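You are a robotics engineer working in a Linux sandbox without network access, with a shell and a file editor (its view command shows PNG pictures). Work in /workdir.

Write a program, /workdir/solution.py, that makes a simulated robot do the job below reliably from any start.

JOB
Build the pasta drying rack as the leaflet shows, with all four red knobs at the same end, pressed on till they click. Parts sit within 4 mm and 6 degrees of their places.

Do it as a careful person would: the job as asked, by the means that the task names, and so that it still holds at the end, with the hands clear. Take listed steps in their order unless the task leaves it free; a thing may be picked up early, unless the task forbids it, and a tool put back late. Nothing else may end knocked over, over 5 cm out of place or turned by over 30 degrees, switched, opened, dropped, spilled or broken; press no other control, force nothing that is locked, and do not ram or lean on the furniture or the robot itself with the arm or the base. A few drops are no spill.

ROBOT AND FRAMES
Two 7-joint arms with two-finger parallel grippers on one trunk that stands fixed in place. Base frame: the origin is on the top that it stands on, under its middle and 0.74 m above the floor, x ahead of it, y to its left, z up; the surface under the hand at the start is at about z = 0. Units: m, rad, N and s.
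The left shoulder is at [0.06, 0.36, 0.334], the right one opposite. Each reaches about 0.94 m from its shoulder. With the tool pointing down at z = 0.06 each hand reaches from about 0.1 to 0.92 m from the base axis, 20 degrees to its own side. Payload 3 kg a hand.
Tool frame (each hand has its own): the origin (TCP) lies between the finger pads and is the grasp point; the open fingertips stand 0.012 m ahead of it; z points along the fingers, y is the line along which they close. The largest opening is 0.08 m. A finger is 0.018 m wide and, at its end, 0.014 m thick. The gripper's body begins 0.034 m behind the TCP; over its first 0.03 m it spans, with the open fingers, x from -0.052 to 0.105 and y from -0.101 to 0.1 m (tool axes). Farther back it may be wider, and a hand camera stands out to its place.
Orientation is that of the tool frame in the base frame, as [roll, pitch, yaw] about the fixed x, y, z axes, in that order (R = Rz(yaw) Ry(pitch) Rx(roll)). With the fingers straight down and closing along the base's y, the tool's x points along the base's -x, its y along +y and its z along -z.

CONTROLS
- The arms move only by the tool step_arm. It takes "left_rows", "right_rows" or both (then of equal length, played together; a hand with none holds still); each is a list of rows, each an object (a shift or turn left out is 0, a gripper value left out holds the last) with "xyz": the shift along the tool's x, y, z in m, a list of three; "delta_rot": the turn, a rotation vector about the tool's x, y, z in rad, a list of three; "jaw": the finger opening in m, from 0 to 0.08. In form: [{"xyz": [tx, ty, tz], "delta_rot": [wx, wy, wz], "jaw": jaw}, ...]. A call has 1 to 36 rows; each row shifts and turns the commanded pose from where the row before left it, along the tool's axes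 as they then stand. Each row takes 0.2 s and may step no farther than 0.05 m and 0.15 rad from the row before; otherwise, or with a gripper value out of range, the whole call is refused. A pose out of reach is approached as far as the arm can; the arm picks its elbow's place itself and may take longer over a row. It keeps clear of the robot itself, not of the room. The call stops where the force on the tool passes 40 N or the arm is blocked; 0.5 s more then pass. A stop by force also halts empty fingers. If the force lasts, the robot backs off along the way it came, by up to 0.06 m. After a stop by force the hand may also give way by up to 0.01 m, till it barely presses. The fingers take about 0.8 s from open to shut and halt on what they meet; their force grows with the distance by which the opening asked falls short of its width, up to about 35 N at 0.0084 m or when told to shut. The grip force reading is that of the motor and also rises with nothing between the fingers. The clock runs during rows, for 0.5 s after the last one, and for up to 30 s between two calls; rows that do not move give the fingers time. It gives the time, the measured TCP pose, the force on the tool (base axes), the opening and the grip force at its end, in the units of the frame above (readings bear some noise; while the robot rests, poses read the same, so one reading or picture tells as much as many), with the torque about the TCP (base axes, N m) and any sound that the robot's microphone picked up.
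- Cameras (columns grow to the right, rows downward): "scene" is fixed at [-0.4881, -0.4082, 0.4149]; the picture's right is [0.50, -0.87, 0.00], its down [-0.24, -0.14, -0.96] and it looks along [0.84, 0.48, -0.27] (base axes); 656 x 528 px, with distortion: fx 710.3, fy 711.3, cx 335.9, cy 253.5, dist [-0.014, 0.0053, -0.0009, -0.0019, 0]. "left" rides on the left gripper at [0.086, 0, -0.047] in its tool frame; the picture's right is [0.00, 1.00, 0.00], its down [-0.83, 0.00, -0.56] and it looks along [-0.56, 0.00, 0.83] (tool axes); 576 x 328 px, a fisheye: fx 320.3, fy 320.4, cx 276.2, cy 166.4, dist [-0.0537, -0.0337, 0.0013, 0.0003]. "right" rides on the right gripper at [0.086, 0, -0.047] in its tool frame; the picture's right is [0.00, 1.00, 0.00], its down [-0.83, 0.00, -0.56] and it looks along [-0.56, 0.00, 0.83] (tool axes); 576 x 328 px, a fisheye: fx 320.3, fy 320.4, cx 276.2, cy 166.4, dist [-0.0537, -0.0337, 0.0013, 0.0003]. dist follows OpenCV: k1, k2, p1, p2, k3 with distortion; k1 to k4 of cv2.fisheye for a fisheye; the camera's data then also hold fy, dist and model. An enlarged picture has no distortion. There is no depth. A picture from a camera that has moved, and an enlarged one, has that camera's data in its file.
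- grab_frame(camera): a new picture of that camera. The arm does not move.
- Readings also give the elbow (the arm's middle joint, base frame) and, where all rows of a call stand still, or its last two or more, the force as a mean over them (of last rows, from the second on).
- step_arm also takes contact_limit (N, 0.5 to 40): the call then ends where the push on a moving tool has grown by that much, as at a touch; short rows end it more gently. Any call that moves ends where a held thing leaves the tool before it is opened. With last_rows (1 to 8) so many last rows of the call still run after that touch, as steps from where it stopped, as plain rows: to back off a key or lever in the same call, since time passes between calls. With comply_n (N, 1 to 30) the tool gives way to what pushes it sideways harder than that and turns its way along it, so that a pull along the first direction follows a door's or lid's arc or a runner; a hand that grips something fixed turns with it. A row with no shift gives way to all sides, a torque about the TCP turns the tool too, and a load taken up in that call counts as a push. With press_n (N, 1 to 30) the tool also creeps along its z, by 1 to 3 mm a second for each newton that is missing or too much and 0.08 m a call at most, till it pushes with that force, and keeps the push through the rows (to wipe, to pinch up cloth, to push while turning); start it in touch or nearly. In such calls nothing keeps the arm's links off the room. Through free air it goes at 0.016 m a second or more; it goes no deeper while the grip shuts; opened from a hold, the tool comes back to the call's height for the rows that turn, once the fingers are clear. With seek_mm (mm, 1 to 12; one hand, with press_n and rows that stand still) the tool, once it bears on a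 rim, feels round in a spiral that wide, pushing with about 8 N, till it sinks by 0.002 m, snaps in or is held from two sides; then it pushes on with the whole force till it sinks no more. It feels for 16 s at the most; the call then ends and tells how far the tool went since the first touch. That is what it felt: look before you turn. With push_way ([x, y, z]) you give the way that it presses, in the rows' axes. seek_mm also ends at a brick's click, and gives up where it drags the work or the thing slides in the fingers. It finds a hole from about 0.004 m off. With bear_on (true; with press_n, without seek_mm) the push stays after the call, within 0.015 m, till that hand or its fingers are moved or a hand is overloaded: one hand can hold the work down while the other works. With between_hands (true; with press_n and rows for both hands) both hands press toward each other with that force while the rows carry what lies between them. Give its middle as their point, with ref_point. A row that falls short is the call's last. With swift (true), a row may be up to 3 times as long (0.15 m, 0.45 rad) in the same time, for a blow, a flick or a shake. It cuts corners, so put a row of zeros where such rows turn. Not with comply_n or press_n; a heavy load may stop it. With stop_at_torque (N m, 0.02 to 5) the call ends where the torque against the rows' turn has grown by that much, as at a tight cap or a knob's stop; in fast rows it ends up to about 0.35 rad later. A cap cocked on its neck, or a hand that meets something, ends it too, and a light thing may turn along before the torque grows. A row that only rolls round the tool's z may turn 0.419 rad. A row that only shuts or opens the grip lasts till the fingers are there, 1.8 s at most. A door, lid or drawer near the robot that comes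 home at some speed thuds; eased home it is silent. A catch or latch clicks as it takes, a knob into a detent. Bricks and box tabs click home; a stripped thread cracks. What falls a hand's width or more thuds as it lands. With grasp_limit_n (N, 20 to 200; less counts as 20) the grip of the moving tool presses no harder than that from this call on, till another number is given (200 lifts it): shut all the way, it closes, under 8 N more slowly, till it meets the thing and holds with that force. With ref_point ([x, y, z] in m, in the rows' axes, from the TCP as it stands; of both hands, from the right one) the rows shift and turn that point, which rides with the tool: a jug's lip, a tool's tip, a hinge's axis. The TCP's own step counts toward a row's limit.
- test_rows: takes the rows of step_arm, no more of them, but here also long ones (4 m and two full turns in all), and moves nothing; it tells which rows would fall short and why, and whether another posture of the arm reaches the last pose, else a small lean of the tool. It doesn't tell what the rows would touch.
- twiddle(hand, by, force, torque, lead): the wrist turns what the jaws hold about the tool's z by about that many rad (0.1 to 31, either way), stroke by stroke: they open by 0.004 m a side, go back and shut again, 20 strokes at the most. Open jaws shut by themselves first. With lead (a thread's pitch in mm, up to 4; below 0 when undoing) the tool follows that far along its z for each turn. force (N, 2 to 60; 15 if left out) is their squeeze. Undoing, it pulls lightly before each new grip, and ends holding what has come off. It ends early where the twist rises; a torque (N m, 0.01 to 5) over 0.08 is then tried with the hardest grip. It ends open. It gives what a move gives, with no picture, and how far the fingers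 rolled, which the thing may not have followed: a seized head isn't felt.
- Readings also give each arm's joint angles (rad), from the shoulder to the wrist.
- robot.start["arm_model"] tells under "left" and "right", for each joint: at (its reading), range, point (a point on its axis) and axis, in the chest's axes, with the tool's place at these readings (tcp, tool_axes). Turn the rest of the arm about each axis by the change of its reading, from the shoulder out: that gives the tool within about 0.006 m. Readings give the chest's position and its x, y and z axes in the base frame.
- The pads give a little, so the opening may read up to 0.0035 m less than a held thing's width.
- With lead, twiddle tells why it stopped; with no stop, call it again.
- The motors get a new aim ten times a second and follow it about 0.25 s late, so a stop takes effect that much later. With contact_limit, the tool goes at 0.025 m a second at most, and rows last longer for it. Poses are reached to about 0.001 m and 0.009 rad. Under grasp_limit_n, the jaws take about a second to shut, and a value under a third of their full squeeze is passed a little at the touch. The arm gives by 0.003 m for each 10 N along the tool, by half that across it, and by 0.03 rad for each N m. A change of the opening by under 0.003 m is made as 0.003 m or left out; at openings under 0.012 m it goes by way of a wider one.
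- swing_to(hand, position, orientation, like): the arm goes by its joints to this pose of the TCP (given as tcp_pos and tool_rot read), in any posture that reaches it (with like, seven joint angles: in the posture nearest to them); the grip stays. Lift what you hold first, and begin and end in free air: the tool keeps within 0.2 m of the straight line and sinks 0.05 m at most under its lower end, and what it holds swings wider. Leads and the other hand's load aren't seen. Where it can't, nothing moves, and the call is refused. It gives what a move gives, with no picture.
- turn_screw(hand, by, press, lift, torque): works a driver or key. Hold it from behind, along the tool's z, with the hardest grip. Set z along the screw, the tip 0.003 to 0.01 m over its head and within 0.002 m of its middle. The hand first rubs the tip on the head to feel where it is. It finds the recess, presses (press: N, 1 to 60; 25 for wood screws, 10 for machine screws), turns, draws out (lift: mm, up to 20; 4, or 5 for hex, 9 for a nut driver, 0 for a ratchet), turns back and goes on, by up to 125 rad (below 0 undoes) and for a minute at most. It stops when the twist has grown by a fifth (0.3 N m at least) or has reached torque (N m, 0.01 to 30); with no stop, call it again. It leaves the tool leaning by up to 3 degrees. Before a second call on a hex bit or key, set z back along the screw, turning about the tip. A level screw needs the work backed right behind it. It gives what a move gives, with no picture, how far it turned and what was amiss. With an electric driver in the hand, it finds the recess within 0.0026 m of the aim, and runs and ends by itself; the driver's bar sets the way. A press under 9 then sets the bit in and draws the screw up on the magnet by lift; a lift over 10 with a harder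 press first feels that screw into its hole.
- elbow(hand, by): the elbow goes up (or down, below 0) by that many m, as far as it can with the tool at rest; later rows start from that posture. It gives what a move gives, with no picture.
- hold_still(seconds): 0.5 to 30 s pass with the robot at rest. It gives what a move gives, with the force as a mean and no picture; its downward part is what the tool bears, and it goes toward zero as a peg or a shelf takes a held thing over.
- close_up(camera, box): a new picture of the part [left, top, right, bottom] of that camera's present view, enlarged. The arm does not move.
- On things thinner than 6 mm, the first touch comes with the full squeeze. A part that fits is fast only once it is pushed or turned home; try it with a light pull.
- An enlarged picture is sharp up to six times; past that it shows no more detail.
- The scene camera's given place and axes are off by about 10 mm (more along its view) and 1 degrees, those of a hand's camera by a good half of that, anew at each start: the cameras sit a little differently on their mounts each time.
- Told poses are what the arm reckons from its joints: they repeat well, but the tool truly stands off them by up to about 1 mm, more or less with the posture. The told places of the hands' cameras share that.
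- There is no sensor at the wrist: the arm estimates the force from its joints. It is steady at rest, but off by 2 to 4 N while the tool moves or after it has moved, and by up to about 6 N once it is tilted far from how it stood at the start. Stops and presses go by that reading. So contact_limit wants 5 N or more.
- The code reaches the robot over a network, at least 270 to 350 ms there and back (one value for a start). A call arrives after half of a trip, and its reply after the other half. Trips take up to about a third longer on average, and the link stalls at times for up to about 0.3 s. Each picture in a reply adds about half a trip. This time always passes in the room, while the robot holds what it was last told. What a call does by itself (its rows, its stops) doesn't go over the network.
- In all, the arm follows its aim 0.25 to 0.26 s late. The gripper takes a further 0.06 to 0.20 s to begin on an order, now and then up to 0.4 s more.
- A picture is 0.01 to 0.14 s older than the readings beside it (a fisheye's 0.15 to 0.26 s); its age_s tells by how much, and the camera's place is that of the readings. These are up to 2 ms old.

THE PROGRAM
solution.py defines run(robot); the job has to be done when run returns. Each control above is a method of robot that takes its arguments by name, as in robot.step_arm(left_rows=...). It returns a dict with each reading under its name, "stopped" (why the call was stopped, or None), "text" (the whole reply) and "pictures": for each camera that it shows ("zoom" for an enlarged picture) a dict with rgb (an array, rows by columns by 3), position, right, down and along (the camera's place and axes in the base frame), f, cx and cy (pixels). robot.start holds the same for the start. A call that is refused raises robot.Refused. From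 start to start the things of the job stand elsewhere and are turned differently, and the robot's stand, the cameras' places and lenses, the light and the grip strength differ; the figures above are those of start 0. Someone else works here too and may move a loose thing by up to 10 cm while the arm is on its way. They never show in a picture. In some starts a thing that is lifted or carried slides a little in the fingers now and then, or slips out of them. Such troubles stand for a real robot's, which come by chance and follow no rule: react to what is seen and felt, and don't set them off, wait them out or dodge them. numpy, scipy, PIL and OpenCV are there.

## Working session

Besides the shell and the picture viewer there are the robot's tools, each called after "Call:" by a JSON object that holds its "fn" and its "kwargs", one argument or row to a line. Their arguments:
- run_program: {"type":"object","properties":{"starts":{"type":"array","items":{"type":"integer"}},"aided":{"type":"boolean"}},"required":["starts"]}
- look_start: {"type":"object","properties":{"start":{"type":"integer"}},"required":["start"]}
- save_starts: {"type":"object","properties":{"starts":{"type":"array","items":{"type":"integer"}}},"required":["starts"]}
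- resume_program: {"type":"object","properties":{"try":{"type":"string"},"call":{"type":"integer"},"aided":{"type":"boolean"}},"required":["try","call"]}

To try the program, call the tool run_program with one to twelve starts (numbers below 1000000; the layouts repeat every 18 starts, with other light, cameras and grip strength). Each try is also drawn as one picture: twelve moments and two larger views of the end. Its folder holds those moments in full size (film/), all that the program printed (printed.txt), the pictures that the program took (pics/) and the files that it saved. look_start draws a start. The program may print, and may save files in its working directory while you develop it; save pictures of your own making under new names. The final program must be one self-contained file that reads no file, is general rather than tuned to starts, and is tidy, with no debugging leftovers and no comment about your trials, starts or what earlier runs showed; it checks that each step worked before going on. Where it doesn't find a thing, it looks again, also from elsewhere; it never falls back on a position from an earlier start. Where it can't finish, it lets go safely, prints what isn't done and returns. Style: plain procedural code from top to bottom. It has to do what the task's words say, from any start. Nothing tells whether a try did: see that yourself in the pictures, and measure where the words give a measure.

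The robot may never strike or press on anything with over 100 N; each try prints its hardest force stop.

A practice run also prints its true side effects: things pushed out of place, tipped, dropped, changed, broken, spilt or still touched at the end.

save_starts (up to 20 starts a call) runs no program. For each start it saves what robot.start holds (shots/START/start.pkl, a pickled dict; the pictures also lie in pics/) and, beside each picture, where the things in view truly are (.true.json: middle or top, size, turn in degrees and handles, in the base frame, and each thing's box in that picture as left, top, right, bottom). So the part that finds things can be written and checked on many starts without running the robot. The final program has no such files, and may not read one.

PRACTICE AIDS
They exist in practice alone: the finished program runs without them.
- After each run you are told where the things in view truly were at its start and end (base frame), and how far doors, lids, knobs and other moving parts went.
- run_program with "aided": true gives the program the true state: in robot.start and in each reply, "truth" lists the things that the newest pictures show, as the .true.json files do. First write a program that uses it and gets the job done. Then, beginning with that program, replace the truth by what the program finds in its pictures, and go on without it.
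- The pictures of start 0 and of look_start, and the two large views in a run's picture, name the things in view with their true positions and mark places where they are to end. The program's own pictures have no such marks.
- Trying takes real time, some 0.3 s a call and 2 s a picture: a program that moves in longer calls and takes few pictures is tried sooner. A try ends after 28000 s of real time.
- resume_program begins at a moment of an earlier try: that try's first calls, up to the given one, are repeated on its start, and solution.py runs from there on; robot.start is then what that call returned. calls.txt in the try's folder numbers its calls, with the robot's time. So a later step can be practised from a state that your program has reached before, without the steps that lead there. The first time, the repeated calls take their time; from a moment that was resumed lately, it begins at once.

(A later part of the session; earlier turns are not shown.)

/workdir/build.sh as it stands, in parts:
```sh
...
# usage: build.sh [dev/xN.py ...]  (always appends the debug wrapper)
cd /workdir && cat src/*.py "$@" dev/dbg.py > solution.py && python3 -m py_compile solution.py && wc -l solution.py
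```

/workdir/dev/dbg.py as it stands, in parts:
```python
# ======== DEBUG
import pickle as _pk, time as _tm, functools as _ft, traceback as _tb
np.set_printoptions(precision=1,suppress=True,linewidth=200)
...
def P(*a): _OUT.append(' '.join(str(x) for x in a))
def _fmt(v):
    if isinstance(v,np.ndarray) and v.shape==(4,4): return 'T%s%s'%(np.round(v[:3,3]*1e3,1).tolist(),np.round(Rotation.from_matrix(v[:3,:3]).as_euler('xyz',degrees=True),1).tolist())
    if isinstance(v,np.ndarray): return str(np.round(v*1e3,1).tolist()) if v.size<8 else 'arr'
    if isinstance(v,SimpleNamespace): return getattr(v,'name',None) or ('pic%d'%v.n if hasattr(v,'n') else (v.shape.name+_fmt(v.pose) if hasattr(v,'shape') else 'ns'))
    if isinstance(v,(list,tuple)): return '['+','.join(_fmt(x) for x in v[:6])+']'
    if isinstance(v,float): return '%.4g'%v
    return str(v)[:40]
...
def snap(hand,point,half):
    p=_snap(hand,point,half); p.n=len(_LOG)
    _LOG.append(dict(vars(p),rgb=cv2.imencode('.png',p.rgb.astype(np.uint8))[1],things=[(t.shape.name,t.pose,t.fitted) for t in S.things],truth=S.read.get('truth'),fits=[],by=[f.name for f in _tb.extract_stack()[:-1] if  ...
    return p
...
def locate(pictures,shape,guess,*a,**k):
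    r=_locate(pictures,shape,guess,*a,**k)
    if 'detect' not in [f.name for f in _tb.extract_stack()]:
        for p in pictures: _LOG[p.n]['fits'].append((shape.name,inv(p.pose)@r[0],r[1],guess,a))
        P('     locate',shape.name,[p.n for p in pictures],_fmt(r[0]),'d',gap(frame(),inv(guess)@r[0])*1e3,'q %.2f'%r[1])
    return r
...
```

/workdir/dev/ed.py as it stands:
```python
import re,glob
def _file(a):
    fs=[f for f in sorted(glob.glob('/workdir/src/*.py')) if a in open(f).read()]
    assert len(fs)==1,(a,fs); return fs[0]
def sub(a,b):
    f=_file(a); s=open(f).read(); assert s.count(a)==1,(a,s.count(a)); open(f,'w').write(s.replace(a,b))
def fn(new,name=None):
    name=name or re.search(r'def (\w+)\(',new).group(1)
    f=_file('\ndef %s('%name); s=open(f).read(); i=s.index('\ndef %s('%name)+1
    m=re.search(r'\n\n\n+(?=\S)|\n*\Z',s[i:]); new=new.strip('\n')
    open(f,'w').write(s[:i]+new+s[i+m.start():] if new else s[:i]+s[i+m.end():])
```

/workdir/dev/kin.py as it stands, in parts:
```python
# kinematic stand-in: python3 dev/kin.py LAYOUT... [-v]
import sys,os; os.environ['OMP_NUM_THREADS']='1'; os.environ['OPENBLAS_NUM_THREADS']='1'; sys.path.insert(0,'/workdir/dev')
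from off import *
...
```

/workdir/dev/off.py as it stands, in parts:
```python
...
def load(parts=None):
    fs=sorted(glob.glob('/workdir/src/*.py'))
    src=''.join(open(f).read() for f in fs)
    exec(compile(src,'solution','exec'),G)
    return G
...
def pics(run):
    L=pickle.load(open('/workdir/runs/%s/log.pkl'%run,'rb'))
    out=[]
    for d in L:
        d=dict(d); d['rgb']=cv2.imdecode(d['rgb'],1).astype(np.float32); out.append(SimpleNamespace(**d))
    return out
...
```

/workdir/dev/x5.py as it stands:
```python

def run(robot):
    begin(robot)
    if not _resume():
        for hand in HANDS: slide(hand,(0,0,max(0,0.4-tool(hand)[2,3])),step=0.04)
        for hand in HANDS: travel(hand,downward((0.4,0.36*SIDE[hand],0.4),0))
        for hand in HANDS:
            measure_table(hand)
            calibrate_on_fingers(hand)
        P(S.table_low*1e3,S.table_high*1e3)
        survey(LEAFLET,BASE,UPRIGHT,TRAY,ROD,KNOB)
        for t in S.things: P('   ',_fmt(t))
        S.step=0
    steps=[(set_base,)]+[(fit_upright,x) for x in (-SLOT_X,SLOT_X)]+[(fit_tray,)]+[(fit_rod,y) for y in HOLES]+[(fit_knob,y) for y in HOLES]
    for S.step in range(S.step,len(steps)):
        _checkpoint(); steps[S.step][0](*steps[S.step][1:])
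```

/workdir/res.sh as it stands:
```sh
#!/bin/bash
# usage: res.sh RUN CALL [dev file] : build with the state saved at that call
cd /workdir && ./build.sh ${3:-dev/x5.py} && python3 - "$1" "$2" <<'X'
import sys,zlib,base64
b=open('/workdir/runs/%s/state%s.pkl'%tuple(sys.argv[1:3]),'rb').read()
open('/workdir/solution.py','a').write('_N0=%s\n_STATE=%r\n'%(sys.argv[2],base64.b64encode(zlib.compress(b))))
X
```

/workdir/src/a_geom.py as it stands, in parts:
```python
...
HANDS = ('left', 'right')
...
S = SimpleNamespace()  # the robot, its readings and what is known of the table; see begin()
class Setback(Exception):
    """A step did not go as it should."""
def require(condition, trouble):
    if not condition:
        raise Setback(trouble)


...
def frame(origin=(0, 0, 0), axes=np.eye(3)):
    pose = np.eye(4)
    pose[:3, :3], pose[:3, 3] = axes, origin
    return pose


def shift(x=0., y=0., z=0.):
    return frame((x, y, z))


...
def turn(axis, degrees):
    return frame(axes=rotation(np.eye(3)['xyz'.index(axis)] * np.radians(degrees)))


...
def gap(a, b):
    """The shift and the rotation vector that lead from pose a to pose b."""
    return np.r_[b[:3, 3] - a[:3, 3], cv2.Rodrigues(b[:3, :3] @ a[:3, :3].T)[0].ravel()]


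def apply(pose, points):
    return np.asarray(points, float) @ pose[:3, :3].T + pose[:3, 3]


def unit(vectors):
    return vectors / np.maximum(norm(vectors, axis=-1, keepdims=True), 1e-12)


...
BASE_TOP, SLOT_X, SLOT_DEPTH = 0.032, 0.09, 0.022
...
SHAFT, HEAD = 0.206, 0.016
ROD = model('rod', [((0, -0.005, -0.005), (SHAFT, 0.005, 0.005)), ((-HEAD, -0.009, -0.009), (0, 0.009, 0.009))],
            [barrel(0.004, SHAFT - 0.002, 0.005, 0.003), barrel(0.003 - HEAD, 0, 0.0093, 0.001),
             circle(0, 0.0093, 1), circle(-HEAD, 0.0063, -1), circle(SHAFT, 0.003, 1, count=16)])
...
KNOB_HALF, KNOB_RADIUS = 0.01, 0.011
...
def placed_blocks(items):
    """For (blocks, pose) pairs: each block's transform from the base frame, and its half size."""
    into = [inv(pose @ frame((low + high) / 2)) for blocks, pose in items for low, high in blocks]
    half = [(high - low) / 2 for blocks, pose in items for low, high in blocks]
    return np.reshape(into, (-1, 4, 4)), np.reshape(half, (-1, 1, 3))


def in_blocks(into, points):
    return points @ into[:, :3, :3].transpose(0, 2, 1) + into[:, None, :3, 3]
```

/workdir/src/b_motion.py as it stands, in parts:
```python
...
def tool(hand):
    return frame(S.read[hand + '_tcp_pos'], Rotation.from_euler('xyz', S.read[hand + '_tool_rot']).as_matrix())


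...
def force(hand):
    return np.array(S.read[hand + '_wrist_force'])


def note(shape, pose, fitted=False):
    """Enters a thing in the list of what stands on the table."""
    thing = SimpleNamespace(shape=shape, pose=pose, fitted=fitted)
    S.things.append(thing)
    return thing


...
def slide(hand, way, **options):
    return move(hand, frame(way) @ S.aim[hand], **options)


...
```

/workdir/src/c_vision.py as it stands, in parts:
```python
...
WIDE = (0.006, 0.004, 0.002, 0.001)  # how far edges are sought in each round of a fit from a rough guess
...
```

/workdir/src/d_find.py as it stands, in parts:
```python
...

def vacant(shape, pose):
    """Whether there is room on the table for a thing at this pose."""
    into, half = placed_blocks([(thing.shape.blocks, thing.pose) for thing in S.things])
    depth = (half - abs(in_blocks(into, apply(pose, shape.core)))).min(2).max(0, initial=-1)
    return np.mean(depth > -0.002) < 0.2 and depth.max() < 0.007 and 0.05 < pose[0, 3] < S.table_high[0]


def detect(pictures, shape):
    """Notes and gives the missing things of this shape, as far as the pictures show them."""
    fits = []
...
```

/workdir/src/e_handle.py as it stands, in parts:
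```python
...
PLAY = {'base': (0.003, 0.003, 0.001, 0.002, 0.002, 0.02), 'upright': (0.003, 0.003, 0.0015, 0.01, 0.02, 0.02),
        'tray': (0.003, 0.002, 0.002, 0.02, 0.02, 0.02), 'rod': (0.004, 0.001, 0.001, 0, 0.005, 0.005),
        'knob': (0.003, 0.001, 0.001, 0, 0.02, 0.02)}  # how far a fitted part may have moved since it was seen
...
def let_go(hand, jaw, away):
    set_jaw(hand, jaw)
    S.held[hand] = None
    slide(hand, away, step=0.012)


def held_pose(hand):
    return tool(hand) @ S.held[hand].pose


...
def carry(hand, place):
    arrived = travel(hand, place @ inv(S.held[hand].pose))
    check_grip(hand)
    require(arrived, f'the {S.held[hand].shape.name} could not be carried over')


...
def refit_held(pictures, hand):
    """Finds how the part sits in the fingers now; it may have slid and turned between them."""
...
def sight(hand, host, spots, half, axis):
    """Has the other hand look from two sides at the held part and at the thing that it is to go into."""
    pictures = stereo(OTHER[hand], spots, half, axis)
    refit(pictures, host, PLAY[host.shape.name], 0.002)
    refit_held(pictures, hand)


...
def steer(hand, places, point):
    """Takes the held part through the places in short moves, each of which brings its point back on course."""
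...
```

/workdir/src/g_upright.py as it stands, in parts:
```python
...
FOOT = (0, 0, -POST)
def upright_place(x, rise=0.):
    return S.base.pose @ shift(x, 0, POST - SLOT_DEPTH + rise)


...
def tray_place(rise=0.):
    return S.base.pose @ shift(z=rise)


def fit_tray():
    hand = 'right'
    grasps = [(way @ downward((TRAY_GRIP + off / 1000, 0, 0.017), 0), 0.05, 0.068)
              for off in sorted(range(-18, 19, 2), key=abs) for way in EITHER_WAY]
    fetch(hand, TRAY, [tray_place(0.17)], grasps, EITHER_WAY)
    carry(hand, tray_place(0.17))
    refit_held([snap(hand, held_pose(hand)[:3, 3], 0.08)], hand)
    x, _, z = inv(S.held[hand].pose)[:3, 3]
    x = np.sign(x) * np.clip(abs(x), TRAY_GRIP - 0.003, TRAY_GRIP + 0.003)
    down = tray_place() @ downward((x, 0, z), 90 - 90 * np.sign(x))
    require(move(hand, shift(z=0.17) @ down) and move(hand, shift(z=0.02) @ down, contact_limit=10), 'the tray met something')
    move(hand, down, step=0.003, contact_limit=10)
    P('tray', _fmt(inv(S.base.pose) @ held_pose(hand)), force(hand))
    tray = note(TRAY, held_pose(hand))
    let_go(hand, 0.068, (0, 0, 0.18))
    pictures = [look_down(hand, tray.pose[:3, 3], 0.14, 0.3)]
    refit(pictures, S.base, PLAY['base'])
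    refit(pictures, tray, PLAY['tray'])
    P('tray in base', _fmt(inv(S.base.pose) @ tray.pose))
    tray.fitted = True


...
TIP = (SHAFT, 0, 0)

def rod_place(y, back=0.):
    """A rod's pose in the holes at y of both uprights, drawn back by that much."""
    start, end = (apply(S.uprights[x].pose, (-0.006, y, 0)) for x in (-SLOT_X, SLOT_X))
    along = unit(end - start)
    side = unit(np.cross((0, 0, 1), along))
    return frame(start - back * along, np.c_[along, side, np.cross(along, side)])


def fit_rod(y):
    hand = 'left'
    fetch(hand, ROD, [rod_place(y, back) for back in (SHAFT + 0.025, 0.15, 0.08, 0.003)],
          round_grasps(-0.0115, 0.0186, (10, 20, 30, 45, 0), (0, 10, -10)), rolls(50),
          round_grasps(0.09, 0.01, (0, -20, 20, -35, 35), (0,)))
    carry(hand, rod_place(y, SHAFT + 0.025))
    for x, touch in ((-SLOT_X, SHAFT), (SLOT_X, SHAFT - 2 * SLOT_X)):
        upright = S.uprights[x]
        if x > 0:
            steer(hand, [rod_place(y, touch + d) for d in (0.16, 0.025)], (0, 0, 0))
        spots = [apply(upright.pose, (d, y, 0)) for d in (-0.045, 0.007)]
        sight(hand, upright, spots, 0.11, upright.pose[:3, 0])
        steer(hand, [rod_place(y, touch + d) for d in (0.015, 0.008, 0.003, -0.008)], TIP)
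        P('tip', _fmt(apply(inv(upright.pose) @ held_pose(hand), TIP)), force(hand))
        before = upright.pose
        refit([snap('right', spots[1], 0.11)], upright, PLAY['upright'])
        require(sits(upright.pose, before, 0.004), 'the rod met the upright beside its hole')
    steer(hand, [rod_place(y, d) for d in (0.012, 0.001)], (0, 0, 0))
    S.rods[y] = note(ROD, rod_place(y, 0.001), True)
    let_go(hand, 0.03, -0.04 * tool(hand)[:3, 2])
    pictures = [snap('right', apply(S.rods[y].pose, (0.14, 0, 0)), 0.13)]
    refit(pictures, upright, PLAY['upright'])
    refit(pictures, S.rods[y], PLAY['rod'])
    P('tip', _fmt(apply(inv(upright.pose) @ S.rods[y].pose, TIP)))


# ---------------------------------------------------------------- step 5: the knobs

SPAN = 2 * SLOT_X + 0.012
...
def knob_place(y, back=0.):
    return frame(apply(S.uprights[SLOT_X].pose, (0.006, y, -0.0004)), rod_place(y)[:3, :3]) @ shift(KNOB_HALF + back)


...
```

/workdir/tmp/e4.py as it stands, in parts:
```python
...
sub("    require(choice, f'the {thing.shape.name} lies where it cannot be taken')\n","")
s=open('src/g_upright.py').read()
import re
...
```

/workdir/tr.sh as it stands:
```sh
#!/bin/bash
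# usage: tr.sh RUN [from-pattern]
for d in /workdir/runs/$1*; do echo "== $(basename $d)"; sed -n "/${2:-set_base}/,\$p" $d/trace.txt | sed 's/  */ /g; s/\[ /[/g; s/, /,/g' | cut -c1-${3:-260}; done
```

View /workdir/tmp/m.png

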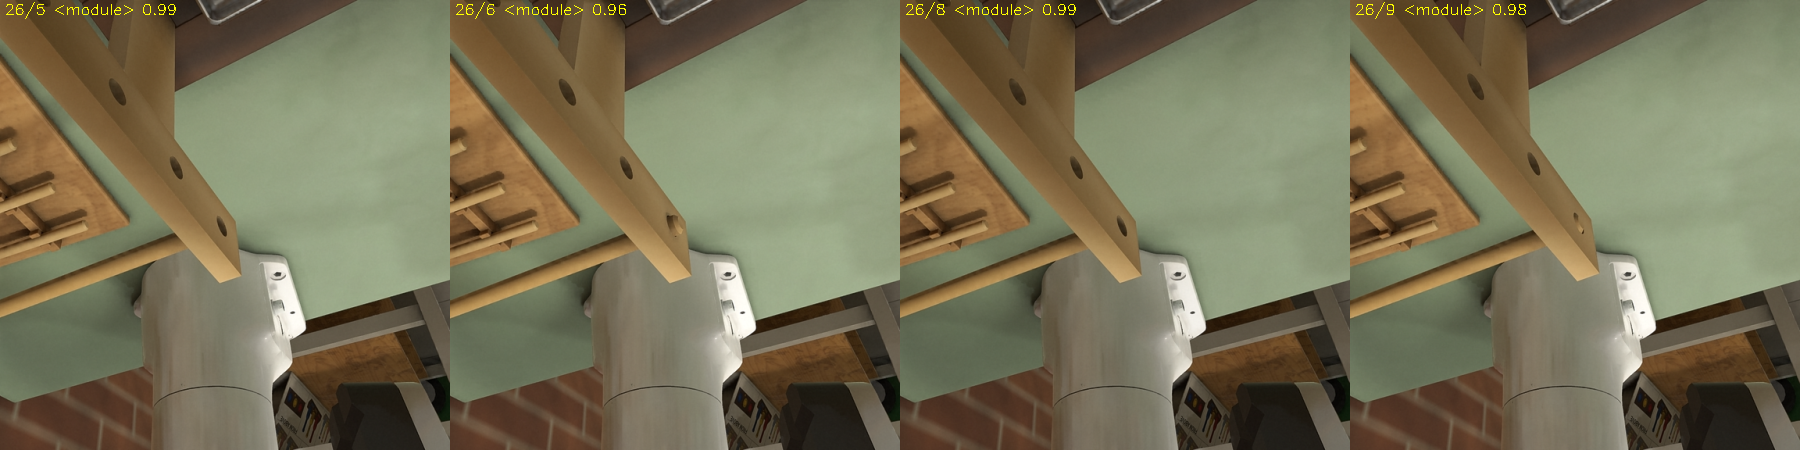

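```bash
cd /workdir && cat > tmp/t4.py <<'E'
import sys; sys.path.insert(0,'/workdir/dev')
from off import *
L=pics('019_start26')
d=np.array([gap(p.tool,p.hands[HANDS.index(p.hand)][1]) for p in L[15:]]); print(d.std(0)*1e3)
E
python3 tmp/t4.py; cat > tmp/e5.py <<'E'
import sys; sys.path.insert(0,'/workdir/dev')
from ed import *
fn('''
def vacant(shape, pose):
    """Whether there is room on the table for a thing at this pose."""
    into, half = placed_blocks([(thing.shape.blocks, thing.pose) for thing in S.things])
    depth = (half - abs(in_blocks(into, apply(pose, shape.core)))).min(2).max(0, initial=-1)
    middle = apply(pose, shape.middle)
    on_table = np.minimum(S.table_high - middle, middle - S.table_low)[:2].min() > 0.04 and middle[0] > 0.05
    return on_table and np.mean(depth > -0.002) < 0.2 and depth.max() < 0.007
''')
fn('''
def refit(pictures, thing, pointing=0.):
    """Finds anew where a part of the rack is. An upright may lean and turn a little in its slot."""
    guesses, fits, play = [thing.pose], [], PLAY[thing.shape.name]
    for x in (x for x, upright in S.uprights.items() if upright is thing):
        guesses += [upright_place(x) @ frame(FOOT) @ turn('y', lean) @ turn('z', yaw) @ inv(frame(FOOT))
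                    for yaw, lean in product((0, -2, 2), (0, 2.3, -2.3, 1.1, -1.1, 3.5, 5))]
    for guess in guesses:
        fits.append(locate(pictures, thing.shape, guess, play, WIDE, [thing]))
        if fits[-1][1] > 0.8:
            break
    pose, share = locate(pictures, thing.shape, max(fits, key=lambda item: item[1])[0], play, WIDE[2:], [thing], pointing)
    require(share > 0.55, f'the {thing.shape.name} is not where it was')
    thing.pose = pose
''')
import re,glob
for f in glob.glob('src/*.py'):
    s=open(f).read(); s=re.sub(r"(refit\(.*), PLAY\[[a-z'.]*\]",r"\1",s); open(f,'w').write(s)
fn('''
def rod_place(y, back=0.):
    """A rod's pose in the holes at y of both uprights, drawn back by that much from where it is to end."""
    start, end = (apply(inv(S.base.pose) @ S.uprights[x].pose, (0, y, 0)) for x in (-SLOT_X, SLOT_X))
    along = unit(end - start)
    side = unit(np.cross((0, 0, 1), along))
    return S.base.pose @ frame(start - (start[0] + SPAN / 2 + back) * along, np.c_[along, side, np.cross(along, side)])


def enter_hole(x, y):
    """Puts the held rod's tip into an upright's hole. A tip that misses only makes the upright lean."""
    hand, upright = 'left', S.uprights[x]

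    def places(*depths):
        return [frame(apply(upright.pose, (-0.006, y, 0)), rod_place(y)[:3, :3]) @ shift(depth - SHAFT)
                for depth in depths]

    for _ in range(6):
        steer(hand, places(-0.025), TIP)
        spots = [apply(upright.pose, (d, y, 0)) for d in (-0.045, 0.007)]
        sight(hand, upright, spots, 0.11, upright.pose[:3, 0])
        lean = apply(inv(upright_place(x)) @ upright.pose, (0, y, 0))[0]
        steer(hand, places(-0.017, -0.01, -0.005, -0.003, -0.0015), TIP)
        P('tip', _fmt(apply(inv(upright.pose) @ held_pose(hand), TIP) - (-0.006, y, 0)), 'lean %.1f' % (lean * 1e3))
        slide(hand, rod_place(y)[:3, 0] * (0.01 - lean), step=0.0015, contact_limit=8)
        refit([snap('right', spots[1], 0.11)], upright)
        P('tip', _fmt(apply(inv(upright.pose) @ held_pose(hand), TIP) - (-0.006, y, 0)), force(hand))
        if apply(inv(upright.pose) @ held_pose(hand), TIP)[0] + 0.006 > 0.0015:
            return
    raise Setback('the rod does not find its hole')
''')
s=open('src/g_upright.py').read()
i=s.index("    carry(hand, rod_place(y, SHAFT + 0.025))"); j=s.index("# ---------------------------------------------------------------- step 5")
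s=s[:i]+'''    carry(hand, rod_place(y, SHAFT + 0.03))
    enter_hole(-SLOT_X, y)
    steer(hand, [rod_place(y, back) for back in (0.18, 0.12)], (0, 0, 0))
    enter_hole(SLOT_X, y)
    steer(hand, [rod_place(y, d) for d in (0.008, 0.001)], (0, 0, 0))
    S.rods[y] = note(ROD, rod_place(y, 0.001), True)
    let_go(hand, 0.028, -0.04 * tool(hand)[:3, 2])
    pictures = [snap('right', apply(S.rods[y].pose, (0.12, 0, 0)), 0.15)]
    for x, upright in S.uprights.items():
        refit(pictures, upright)
        P('upright', _fmt(inv(upright_place(x)) @ upright.pose))
    refit(pictures, S.rods[y])
    P('rod', _fmt(inv(rod_place(y)) @ S.rods[y].pose))


'''+s[j:]
s=s.replace("    carry(hand, tray_place(0.17))\n    refit_held([snap(hand, held_pose(hand)[:3, 3], 0.08)], hand)\n","    carry(hand, tray_place(0.17))\n")
s=s.replace("    return frame(apply(S.uprights[SLOT_X].pose, (0.006, y, -0.0004)), rod_place(y)[:3, :3]) @ shift(KNOB_HALF + back)","    return rod_place(y) @ shift(SPAN + KNOB_HALF + back, 0, -0.0004)")
open('src/g_upright.py','w').write(s)
s=open('dev/dbg.py').read()
s=s.replace("""        P('     locate',""","""        if sys._getframe(1).f_code.co_name!='refit' or len(a[1])<4: P('     locate',""").replace("import pickle as _pk,","import sys, pickle as _pk,")
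open('dev/dbg.py','w').write(s)
E
python3 tmp/e5.py; ./res.sh 019_start26 133
```

```text
[0.178 0.183 0.217 0.842 0.892 1.958]
1394 solution.py
```

Call:
{"fn": "resume_program", "kwargs": {
  "try": "019_start26",
  "call": 133,
  "aided": true
}}

```text
start 26: the program ran to its end; ended at 767 s after 300 calls; force stops 0; side effects: upright board is still touched; picture: runs/022_start26/film.png
truly, at the start (base frame, m): pasta rack base middle [0.291, 0.128, 0.019], turned 93.0 degrees; flour tray middle [0.43, -0.101, 0.018], turned -125.0 degrees; rack upright middle [0.328, -0.21, 0.094], turned -90.0 degrees; rack upright middle [0.328, -0.275, 0.094], turned -90.0 degrees; drying rod middle [0.24, 0.502, 0.027], turned 175.0 degrees; drying rod middle [0.29, 0.497, 0.027], turned 175.0 degrees; drying rod middle [0.341, 0.492, 0.027], turned 175.0 degrees; drying rod middle [0.39, 0.488, 0.027], turned -5.0 degrees; rod knob middle [0.243, -0.065, 0.021], turned 0.0 degrees; rod knob middle [0.243, -0.125, 0.021], turned 0.0 degrees; rod knob middle [0.303, -0.065, 0.021], turned 0.0 degrees; rod knob middle [0.303, -0.125, 0.021], turned 0.0 degrees; pasta rack leaflet middle [0.581, 0.362, 0.133], turned -82.0 degrees; upright board middle [0.328, -0.165, 0.015], turned -90.0 degrees; rod board middle [0.315, 0.495, 0.014], turned -95.0 degrees
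truly, at the end (base frame, m): pasta rack base middle [0.37, 0.145, 0.019], turned 90.0 degrees; flour tray middle [0.37, 0.142, 0.04], turned -90.0 degrees; rack upright middle [0.37, 0.233, 0.094], turned 90.0 degrees; rack upright middle [0.37, 0.055, 0.094], turned 89.0 degrees; drying rod middle [0.437, 0.147, 0.159], turned 180.0 degrees; drying rod middle [0.393, 0.148, 0.159], turned 180.0 degrees; drying rod middle [0.349, 0.144, 0.159], turned 180.0 degrees; drying rod middle [0.305, 0.144, 0.159], turned 180.0 degrees; rod knob middle [0.349, 0.035, 0.159], turned 0.0 degrees; rod knob middle [0.243, -0.125, 0.021], turned 0.0 degrees; rod knob middle [0.305, 0.035, 0.159], turned 0.0 degrees; rod knob middle [0.303, -0.125, 0.021], turned 0.0 degrees; upright board middle [0.328, -0.165, 0.015], turned -90.0 degrees; pasta rack leaflet middle [0.581, 0.362, 0.133], turned -82.0 degrees; rod board middle [0.315, 0.495, 0.014], turned -95.0 degrees
```

```bash
cd /workdir && grep -E '^(tip|rod|upright|CHECK|SETB)|> fit' runs/022_start26/trace.txt | sed 's/  */ /g; s/, /,/g' | tr '\n' '|' | cut -c1-3000; echo; ./tr.sh 022 fit_knob 170 | grep -v '^left_\|^right_\|^chest' | head -75;  ./tr.sh 022 fit_knob 230 | tail -14
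```

```text
CHECKPOINT 133|#133 272.6s > fit_rod [-0.066]|tip [-2.0,-0.2,0.5] lean -0.1|tip [8.0,-0.7,0.2] [2.2 0.1 1.5]|tip [-1.4,-0.5,-0.2] lean -0.1|tip [7.8,-0.5,-0.5] [1.8 0.3 0.3]|upright T[0.2,-0.6,0.2][0.1,0.1,-0.0]|upright T[0.1,-0.7,0.4][0.0,-0.0,-0.1]|rod T[-6.5,0.8,0.0][-0.0,0.0,0.0]|CHECKPOINT 178|#178 353.5s > fit_rod [-0.022]|tip [-2.3,0.0,0.4] lean -0.3|tip [7.8,0.1,0.5] [ 0.2 -0.6 0.3]|tip [-1.4,0.2,-0.1] lean -0.3|tip [9.2,0.2,-0.0] [ 0.6 -1.1 0.7]|upright T[5.1,-0.3,-0.1][0.1,2.3,-0.1]|upright T[-0.2,-0.6,-0.0][0.0,0.1,-0.1]|rod T[-0.7,-0.6,-0.4][-0.0,0.2,-0.0]|CHECKPOINT 222|#222 435.5s > fit_rod [0.022]|tip [-1.7,0.2,0.2] lean 5.4|tip [3.0,0.3,0.1] [-0.2 0.7 -0.4]|tip [-2.1,-0.2,0.6] lean -0.4|tip [8.9,0.3,-0.1] [ 0.5 0.5 -0.2]|upright T[5.0,0.4,0.3][-0.2,2.0,0.2]|upright T[-0.4,-0.5,0.2][0.0,0.1,-0.4]|rod T[-0.7,-0.8,0.2][-0.0,0.1,0.2]|CHECKPOINT 267|#267 517.9s > fit_rod [0.066]|tip [-0.9,-0.2,0.6] lean 4.9|tip [3.5,0.3,0.6] [-0.4 0.3 0.8]|tip [-1.7,0.3,-0.7] lean 0.1|tip [7.3,0.1,-0.4] [-0.3 0.2 -0.3]|upright T[4.5,0.3,-0.2][0.1,2.2,-0.3]|upright T[0.0,-0.1,-0.2][-0.0,0.0,-0.9]|rod T[-1.0,-0.1,0.1][0.0,0.1,-0.1]|CHECKPOINT 311|#311 600.5s > fit_knob [-0.066]|CHECKPOINT 367|#367 675.8s > fit_knob [-0.022]|CHECKPOINT 423|#423 749.9s > fit_knob [0.022]|SETBACK the fingers missed the knob ['fit_knob','fetch','pick','close_on','require']|

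== 022_start26
#311 600.5s > fit_knob [-0.066]
#312 604.6s > examine [right,knobT[303.7,-65.2,21.0][0.0,0.0,-90.6]]
 locate knob [40,41] T[302.8,-65.0,20.0][-0.0,0.0,-90.0] d [-0. 0.2 -0.2 0. 0.6 -0.4] q 0.98
 #316 610.6s examine -> knobT[302.8,-65.0,20.0][-0.0,0.0,-90.0]
 #316 610.6s choose_grasp -> [T[2.0,-0.0,7.5][180.0,0.0,-0.0],0.022,0.031,T[0.0,0.0,0.0][0.0,0.0,0.0]]
 locate knob [42] T[302.9,-64.9,20.4][0.0,0.0,-90.1] d [-0.1 0. 0.4 0. 0.2 -1.5] q 1.00
 locate upright [43] T[369.9,54.2,159.8][0.0,-0.0,-91.0] d [0. 0. -0. -0. 0.1 0. ] q 0.83
 locate knob [44] T[303.6,-24.4,161.0][-0.0,-1.0,-89.8] d [3.2 -0.1 0.6 -0.4 -18.4 5.3] q 0.83
 #334 638.6s step_arm l F[0.6 0.9 2.2] M[0.17,0.31,-0.03] p[304.4,271.5,159.6] w0.0 r F[0.7 0.6 -0.5] M[0.0,-0.03,-0.12] p[304.4,27.8,166.3] w20.7
 knob [11.5,0.5,0.2] give 0.0
 #335 639.6s step_arm l F[0.6 0.9 2.1] M[0.16,0.32,-0.03] p[304.4,271.5,159.6] w0.0 r F[1.2 0.3 -0.2] M[0.09,0.01,-0.1] p[304.0,28.7,166.2] w20.7
 knob [10.6,0.1,0.1] give 0.0
 #336 640.7s step_arm l F[0.6 0.9 2.1] M[0.16,0.33,-0.04] p[304.4,271.5,159.6] w0.0 r F[1.3 0.1 -0.3] M[0.08,0.0,-0.08] p[304.7,29.9,166.2] w20.7
 knob [9.4,0.8,0.1] give 0.0
 #337 641.7s step_arm l F[0.6 0.9 2.1] M[0.15,0.32,-0.03] p[304.4,271.5,159.6] w0.0 r F[1.3 0.6 0.1] M[0.04,0.03,-0.08] p[304.4,30.9,166.3] w20.7
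 knob [8.4,0.5,0.2] give 0.0
 #338 642.7s step_arm l F[0.6 0.9 2.1] M[0.16,0.32,-0.03] p[304.4,271.5,159.6] w0.0 r F[1.4 0.3 0.2] M[0.1,0.01,-0.11] p[304.0,31.8,166.0] w20.7
 knob [7.5,0.1,-0.1] give 0.0
 #339 643.8s step_arm l F[0.7 0.9 2.1] M[0.17,0.33,-0.04] p[304.4,271.4,159.6] w0.0 r F[1. 0.7 0.6] M[0.0,0.0,-0.06] p[304.7,32.9,166.0] w20.7
 knob [6.4,0.8,-0.1] give 0.0
 #340 644.8s step_arm l F[0.7 1.8 1.9] M[0.15,0.31,-0.03] p[304.4,271.7,159.7] w0.0 r F[0.9 -0.3 0.7] M[0.03,0.03,-0.04] p[304.2,33.5,166.1] w20.7
 knob [5.8,0.3,-0.0] give -0.1
 #341 645.9s step_arm l F[0.7 3.3 1.9] M[0.16,0.32,-0.04] p[304.6,271.9,159.9] w0.0 r F[0.9 -1.7 0.7] M[0.01,0.0,-0.03] p[303.9,34.0,165.9] w20.7
 knob [5.3,0.0,-0.2] give 0.2
 #342 647.0s step_arm l F[0.3 5.2 1.8] M[0.11,0.22,-0.08] p[304.9,272.1,160.4] w0.0 r F[0.7 -4.2 1.6] M[-0.01,0.05,0.03] p[304.4,34.3,166.0] w20.7
 knob [5.0,0.5,-0.1] give 0.4
 #343 648.0s step_arm l F[0.1 8.1 1.8] M[0.09,0.21,-0.14] p[305.1,272.1,160.6] w0.0 r F[0.2 -7.6 2.1] M[0.0,0.07,-0.01] p[304.6,34.4,165.9] w20.7
 knob [4.9,0.7,-0.2] give 0.6
 #344 649.1s step_arm l F[0.1 9.4 1.7] M[0.12,0.18,-0.16] p[305.1,272.5,160.7] w0.0 r F[0.9 -8.8 0.9] M[-0.04,0.03,-0.01] p[304.7,34.8,166.1] w20.7
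 knob [4.5,0.8,-0.0] give 0.6
 #345 650.3s step_arm l F[0.2 13.6 1.5] M[0.11,0.17,-0.16] p[305.0,272.8,160.3] w0.0 r F[0.4 -13.6 3.7] M[-0.04,0.06,0.0] p[304.6,35.1,165.7] w20.7
 knob [4.2,0.7,-0.4] give 1.0
 #346 651.4s step_arm ['heard: snap'] l F[0.3 14.3 1.7] M[0.12,0.21,-0.2] p[305.7,271.9,160.9] w0.0 r F[-0.4 -13.8 3.5] M[-0.05,0.01,0.03] p[304.1,35.0,166.1] w20.7
 knob [4.4,0.2,-0.0] give 1.3
 #347 652.4s step_arm l F[0.2 18.3 1.8] M[0.21,0.25,-0.14] p[305.8,272.0,160.8] w0.0 r F[-1.6 -18.3 5. ] M[-0.06,0.02,0.08] p[304.6,35.2,166.2] w20.7
 knob [4.2,0.7,0.1] give 0.4
 #348 653.4s step_arm l F[0. 19.9 1.7] M[0.19,0.22,-0.14] p[305.9,272.4,160.9] w0.0 r F[-1.3 -19.8 5.2] M[-0.07,0.02,0.05] p[304.5,35.6,166.2] w20.7
 knob [3.8,0.6,0.1] give 0.5
 #349 654.5s step_arm l F[-0.2 21.8 1.8] M[0.16,0.2,-0.06] p[305.7,272.2,161.1] w0.0 r F[-1.3 -22. 5.9] M[-0.06,0.02,0.06] p[304.4,35.4,166.2] w20.7
 knob [4.0,0.5,0.1] give 0.9
 #350 655.5s step_arm l F[-0.3 24.8 2. ] M[0.19,0.18,-0.02] p[306.1,272.1,161.4] w0.0 r F[-2.4 -25.4 6.8] M[-0.14,0.01,0.04] p[304.7,35.8,166.1] w20.7
 knob [3.6,0.8,-0.0] give 0.7
 #351 656.5s step_arm l F[-0.3 25.3 2. ] M[0.19,0.19,-0.01] p[306.1,272.2,161.4] w0.0 r F[-2.6 -26.1 6.3] M[-0.18,-0.02,0.07] p[304.4,36.7,166.0] w20.7
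 knob [2.7,0.5,-0.1] give 0.6
 #352 657.6s step_arm l F[-0.2 26.9 2. ] M[0.1,0.25,-0.07] p[306.6,271.4,161.7] w0.0 r F[-2.3 -28. 6.7] M[-0.1,-0.05,0.06] p[304.5,37.8,165.4] w20.9
 knob [1.6,0.6,-0.7] give 0.7
 #353 658.7s step_arm l F[-0.1 27.5 2.1] M[0.13,0.25,-0.06] p[306.4,271.7,161.4] w0.0 r F[-1.6 -28.8 5.8] M[-0.12,-0.06,0.08] p[304.5,38.5,165.6] w20.7
 knob [0.9,0.5,-0.5] give -0.1
 #354 659.8s step_arm l F[-0.1 27.9 2.1] M[0.14,0.25,-0.06] p[306.4,271.8,161.5] w0.0 r F[-1.9 -29.1 5.9] M[-0.11,-0.1,0.08] p[304.5,39.0,165.5] w20.7
 knob [0.4,0.5,-0.6] give 0.2
 #355 660.9s step_arm l F[-0.2 28. 2.1] M[0.14,0.25,-0.05] p[306.4,271.8,161.5] w0.0 r F[-1.9 -29.4 5.8] M[-0.11,-0.09,0.05] p[304.4,39.5,165.3] w20.7
 knob [-0.1,0.4,-0.8] give 0.3
 #356 662.0s step_arm l F[-0.7 28.2 1.9] M[0.18,0.11,-0.02] p[306.5,271.2,161.7] w0.0 r F[-1.4 -29.3 5.4] M[-0.07,-0.11,0.04] p[304.5,40.9,164.8] w20.9
 knob [-1.5,0.5,-1.3] give 0.3
 #357 663.0s step_arm l F[-0.6 28.1 2. ] M[0.19,0.1,-0.03] p[306.5,271.1,161.6] w0.0 r F[-1.3 -29.1 4.2] M[-0.08,-0.09,0.04] p[304.6,41.1,164.9] w20.7
 knob [-1.7,0.6,-1.2] give -0.3
 locate upright [47] T[370.4,55.5,160.5][0.1,-0.5,-90.6] d [0. -0. 0. 0.1 -0.4 -0.6] q 0.76
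 locate knob [47] T[304.9,38.7,159.5][0.0,-0.1,-90.2] d [-0. 0.1 0. 0. 0.4 -0.6] q 0.57
knob T[17.5,-65.3,-1.0][-0.0,0.4,0.3]
 #367 675.8s fit_knob -> None
CHECKPOINT 367
#367 675.8s > fit_knob [-0.022]
#367 675.8s > examine [right,knobT[243.8,-65.3,21.0][0.0,-0.0,-90.5]]
 locate knob [48,49] T[242.7,-65.1,20.2][-0.0,0.0,-89.9] d [-0. 0.2 -0.1 0. 0.4 5.1] q 0.98
 #371 683.1s examine -> knobT[242.7,-65.1,20.2][-0.0,0.0,-89.9]
 #371 683.1s choose_grasp -> [T[2.0,-0.0,7.5][180.0,0.0,-0.0],0.022,0.031,T[0.0,0.0,0.0][0.0,0.0,0.0]]
 locate knob [50] T[242.8,-64.8,20.6][-0.0,0.0,-90.0] d [-0.3 0. 0.4 0. 0.2 -1.3] q 0.97
 locate upright [51] T[369.8,55.9,159.9][0.2,-0.8,-91.2] d [1.1 -0. 0.3 -1.2 8.6 8.8] q 0.69
 locate knob [52] T[348.9,-25.1,161.8][0.1,-1.6,-89.5] d [3. 0.2 1.7 0.2 -22.9 6.2] q 0.88
 #390 712.9s step_arm l F[-1. 4.1 3.3] M[0.11,0.14,-0.1] p[348.3,272.2,160.1] w0.0 r F[0.3 -1.6 1.2] M[-0.14,-0.11,-0.1] p[347.9,26.9,165.9] w20.7
 knob [12.6,0.4,0.6] give 0.0
 #391 713.9s step_arm l F[-1.2 1.3 2.5] M[-0.08,0.11,0.0] p[348.9,270.5,160.4] w0.0 r F[1.3 1. 0.7] M[-0.03,-0.14,-0.15] p[347.0,29.3,165.7] w20.7
 knob [10.2,-0.5,0.4] give 0.7
 #392 715.0s step_arm l F[-1.1 1.1 2.5] M[-0.06,0.12,0.0] p[348.9,270.7,160.5] w0.0 r F[1.3 0.6 1.5] M[-0.03,-0.06,-0.18] p[347.9,30.3,165.9] w20.7
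 knob [-1.9,0.8,-0.1] give -0.1
 locate upright [55] T[374.0,54.9,159.6][1.1,0.4,-90.8] d [-0. -0.2 -0.1 6.4 1.6 -0.3] q 0.78
 locate knob [55] T[348.3,39.6,159.6][0.0,0.1,-90.3] d [-0. 0.1 0.1 0. 1.4 -0.7] q 0.61
knob T[15.6,-25.4,0.6][-1.1,-0.3,0.6]
 #423 749.9s fit_knob -> None
CHECKPOINT 423
#423 749.9s > fit_knob [0.022]
#423 749.9s > examine [right,knobT[303.9,-125.4,21.1][0.0,0.0,0.4]]
 locate knob [56,57] T[302.9,-125.4,20.8][-0.0,0.0,-90.0] d [-0.1 0.1 -0.1 0. 0.2 5.3] q 0.98
 #427 757.4s examine -> knobT[302.9,-125.4,20.8][-0.0,0.0,-90.0]
 #427 757.4s choose_grasp -> [T[2.0,-0.0,5.5][180.0,0.0,-0.0],0.022,0.031,T[0.0,0.0,0.0][0.0,0.0,0.0]]
 locate knob [58] T[302.8,-125.2,21.0][-0.0,0.0,-90.0] d [-0.2 -0. 0.2 -0. 0.1 -0.9] q 1.00
SETBACK the fingers missed the knob ['fit_knob','fetch','pick','close_on','require']
real 649 cpu 22 pics 59
```

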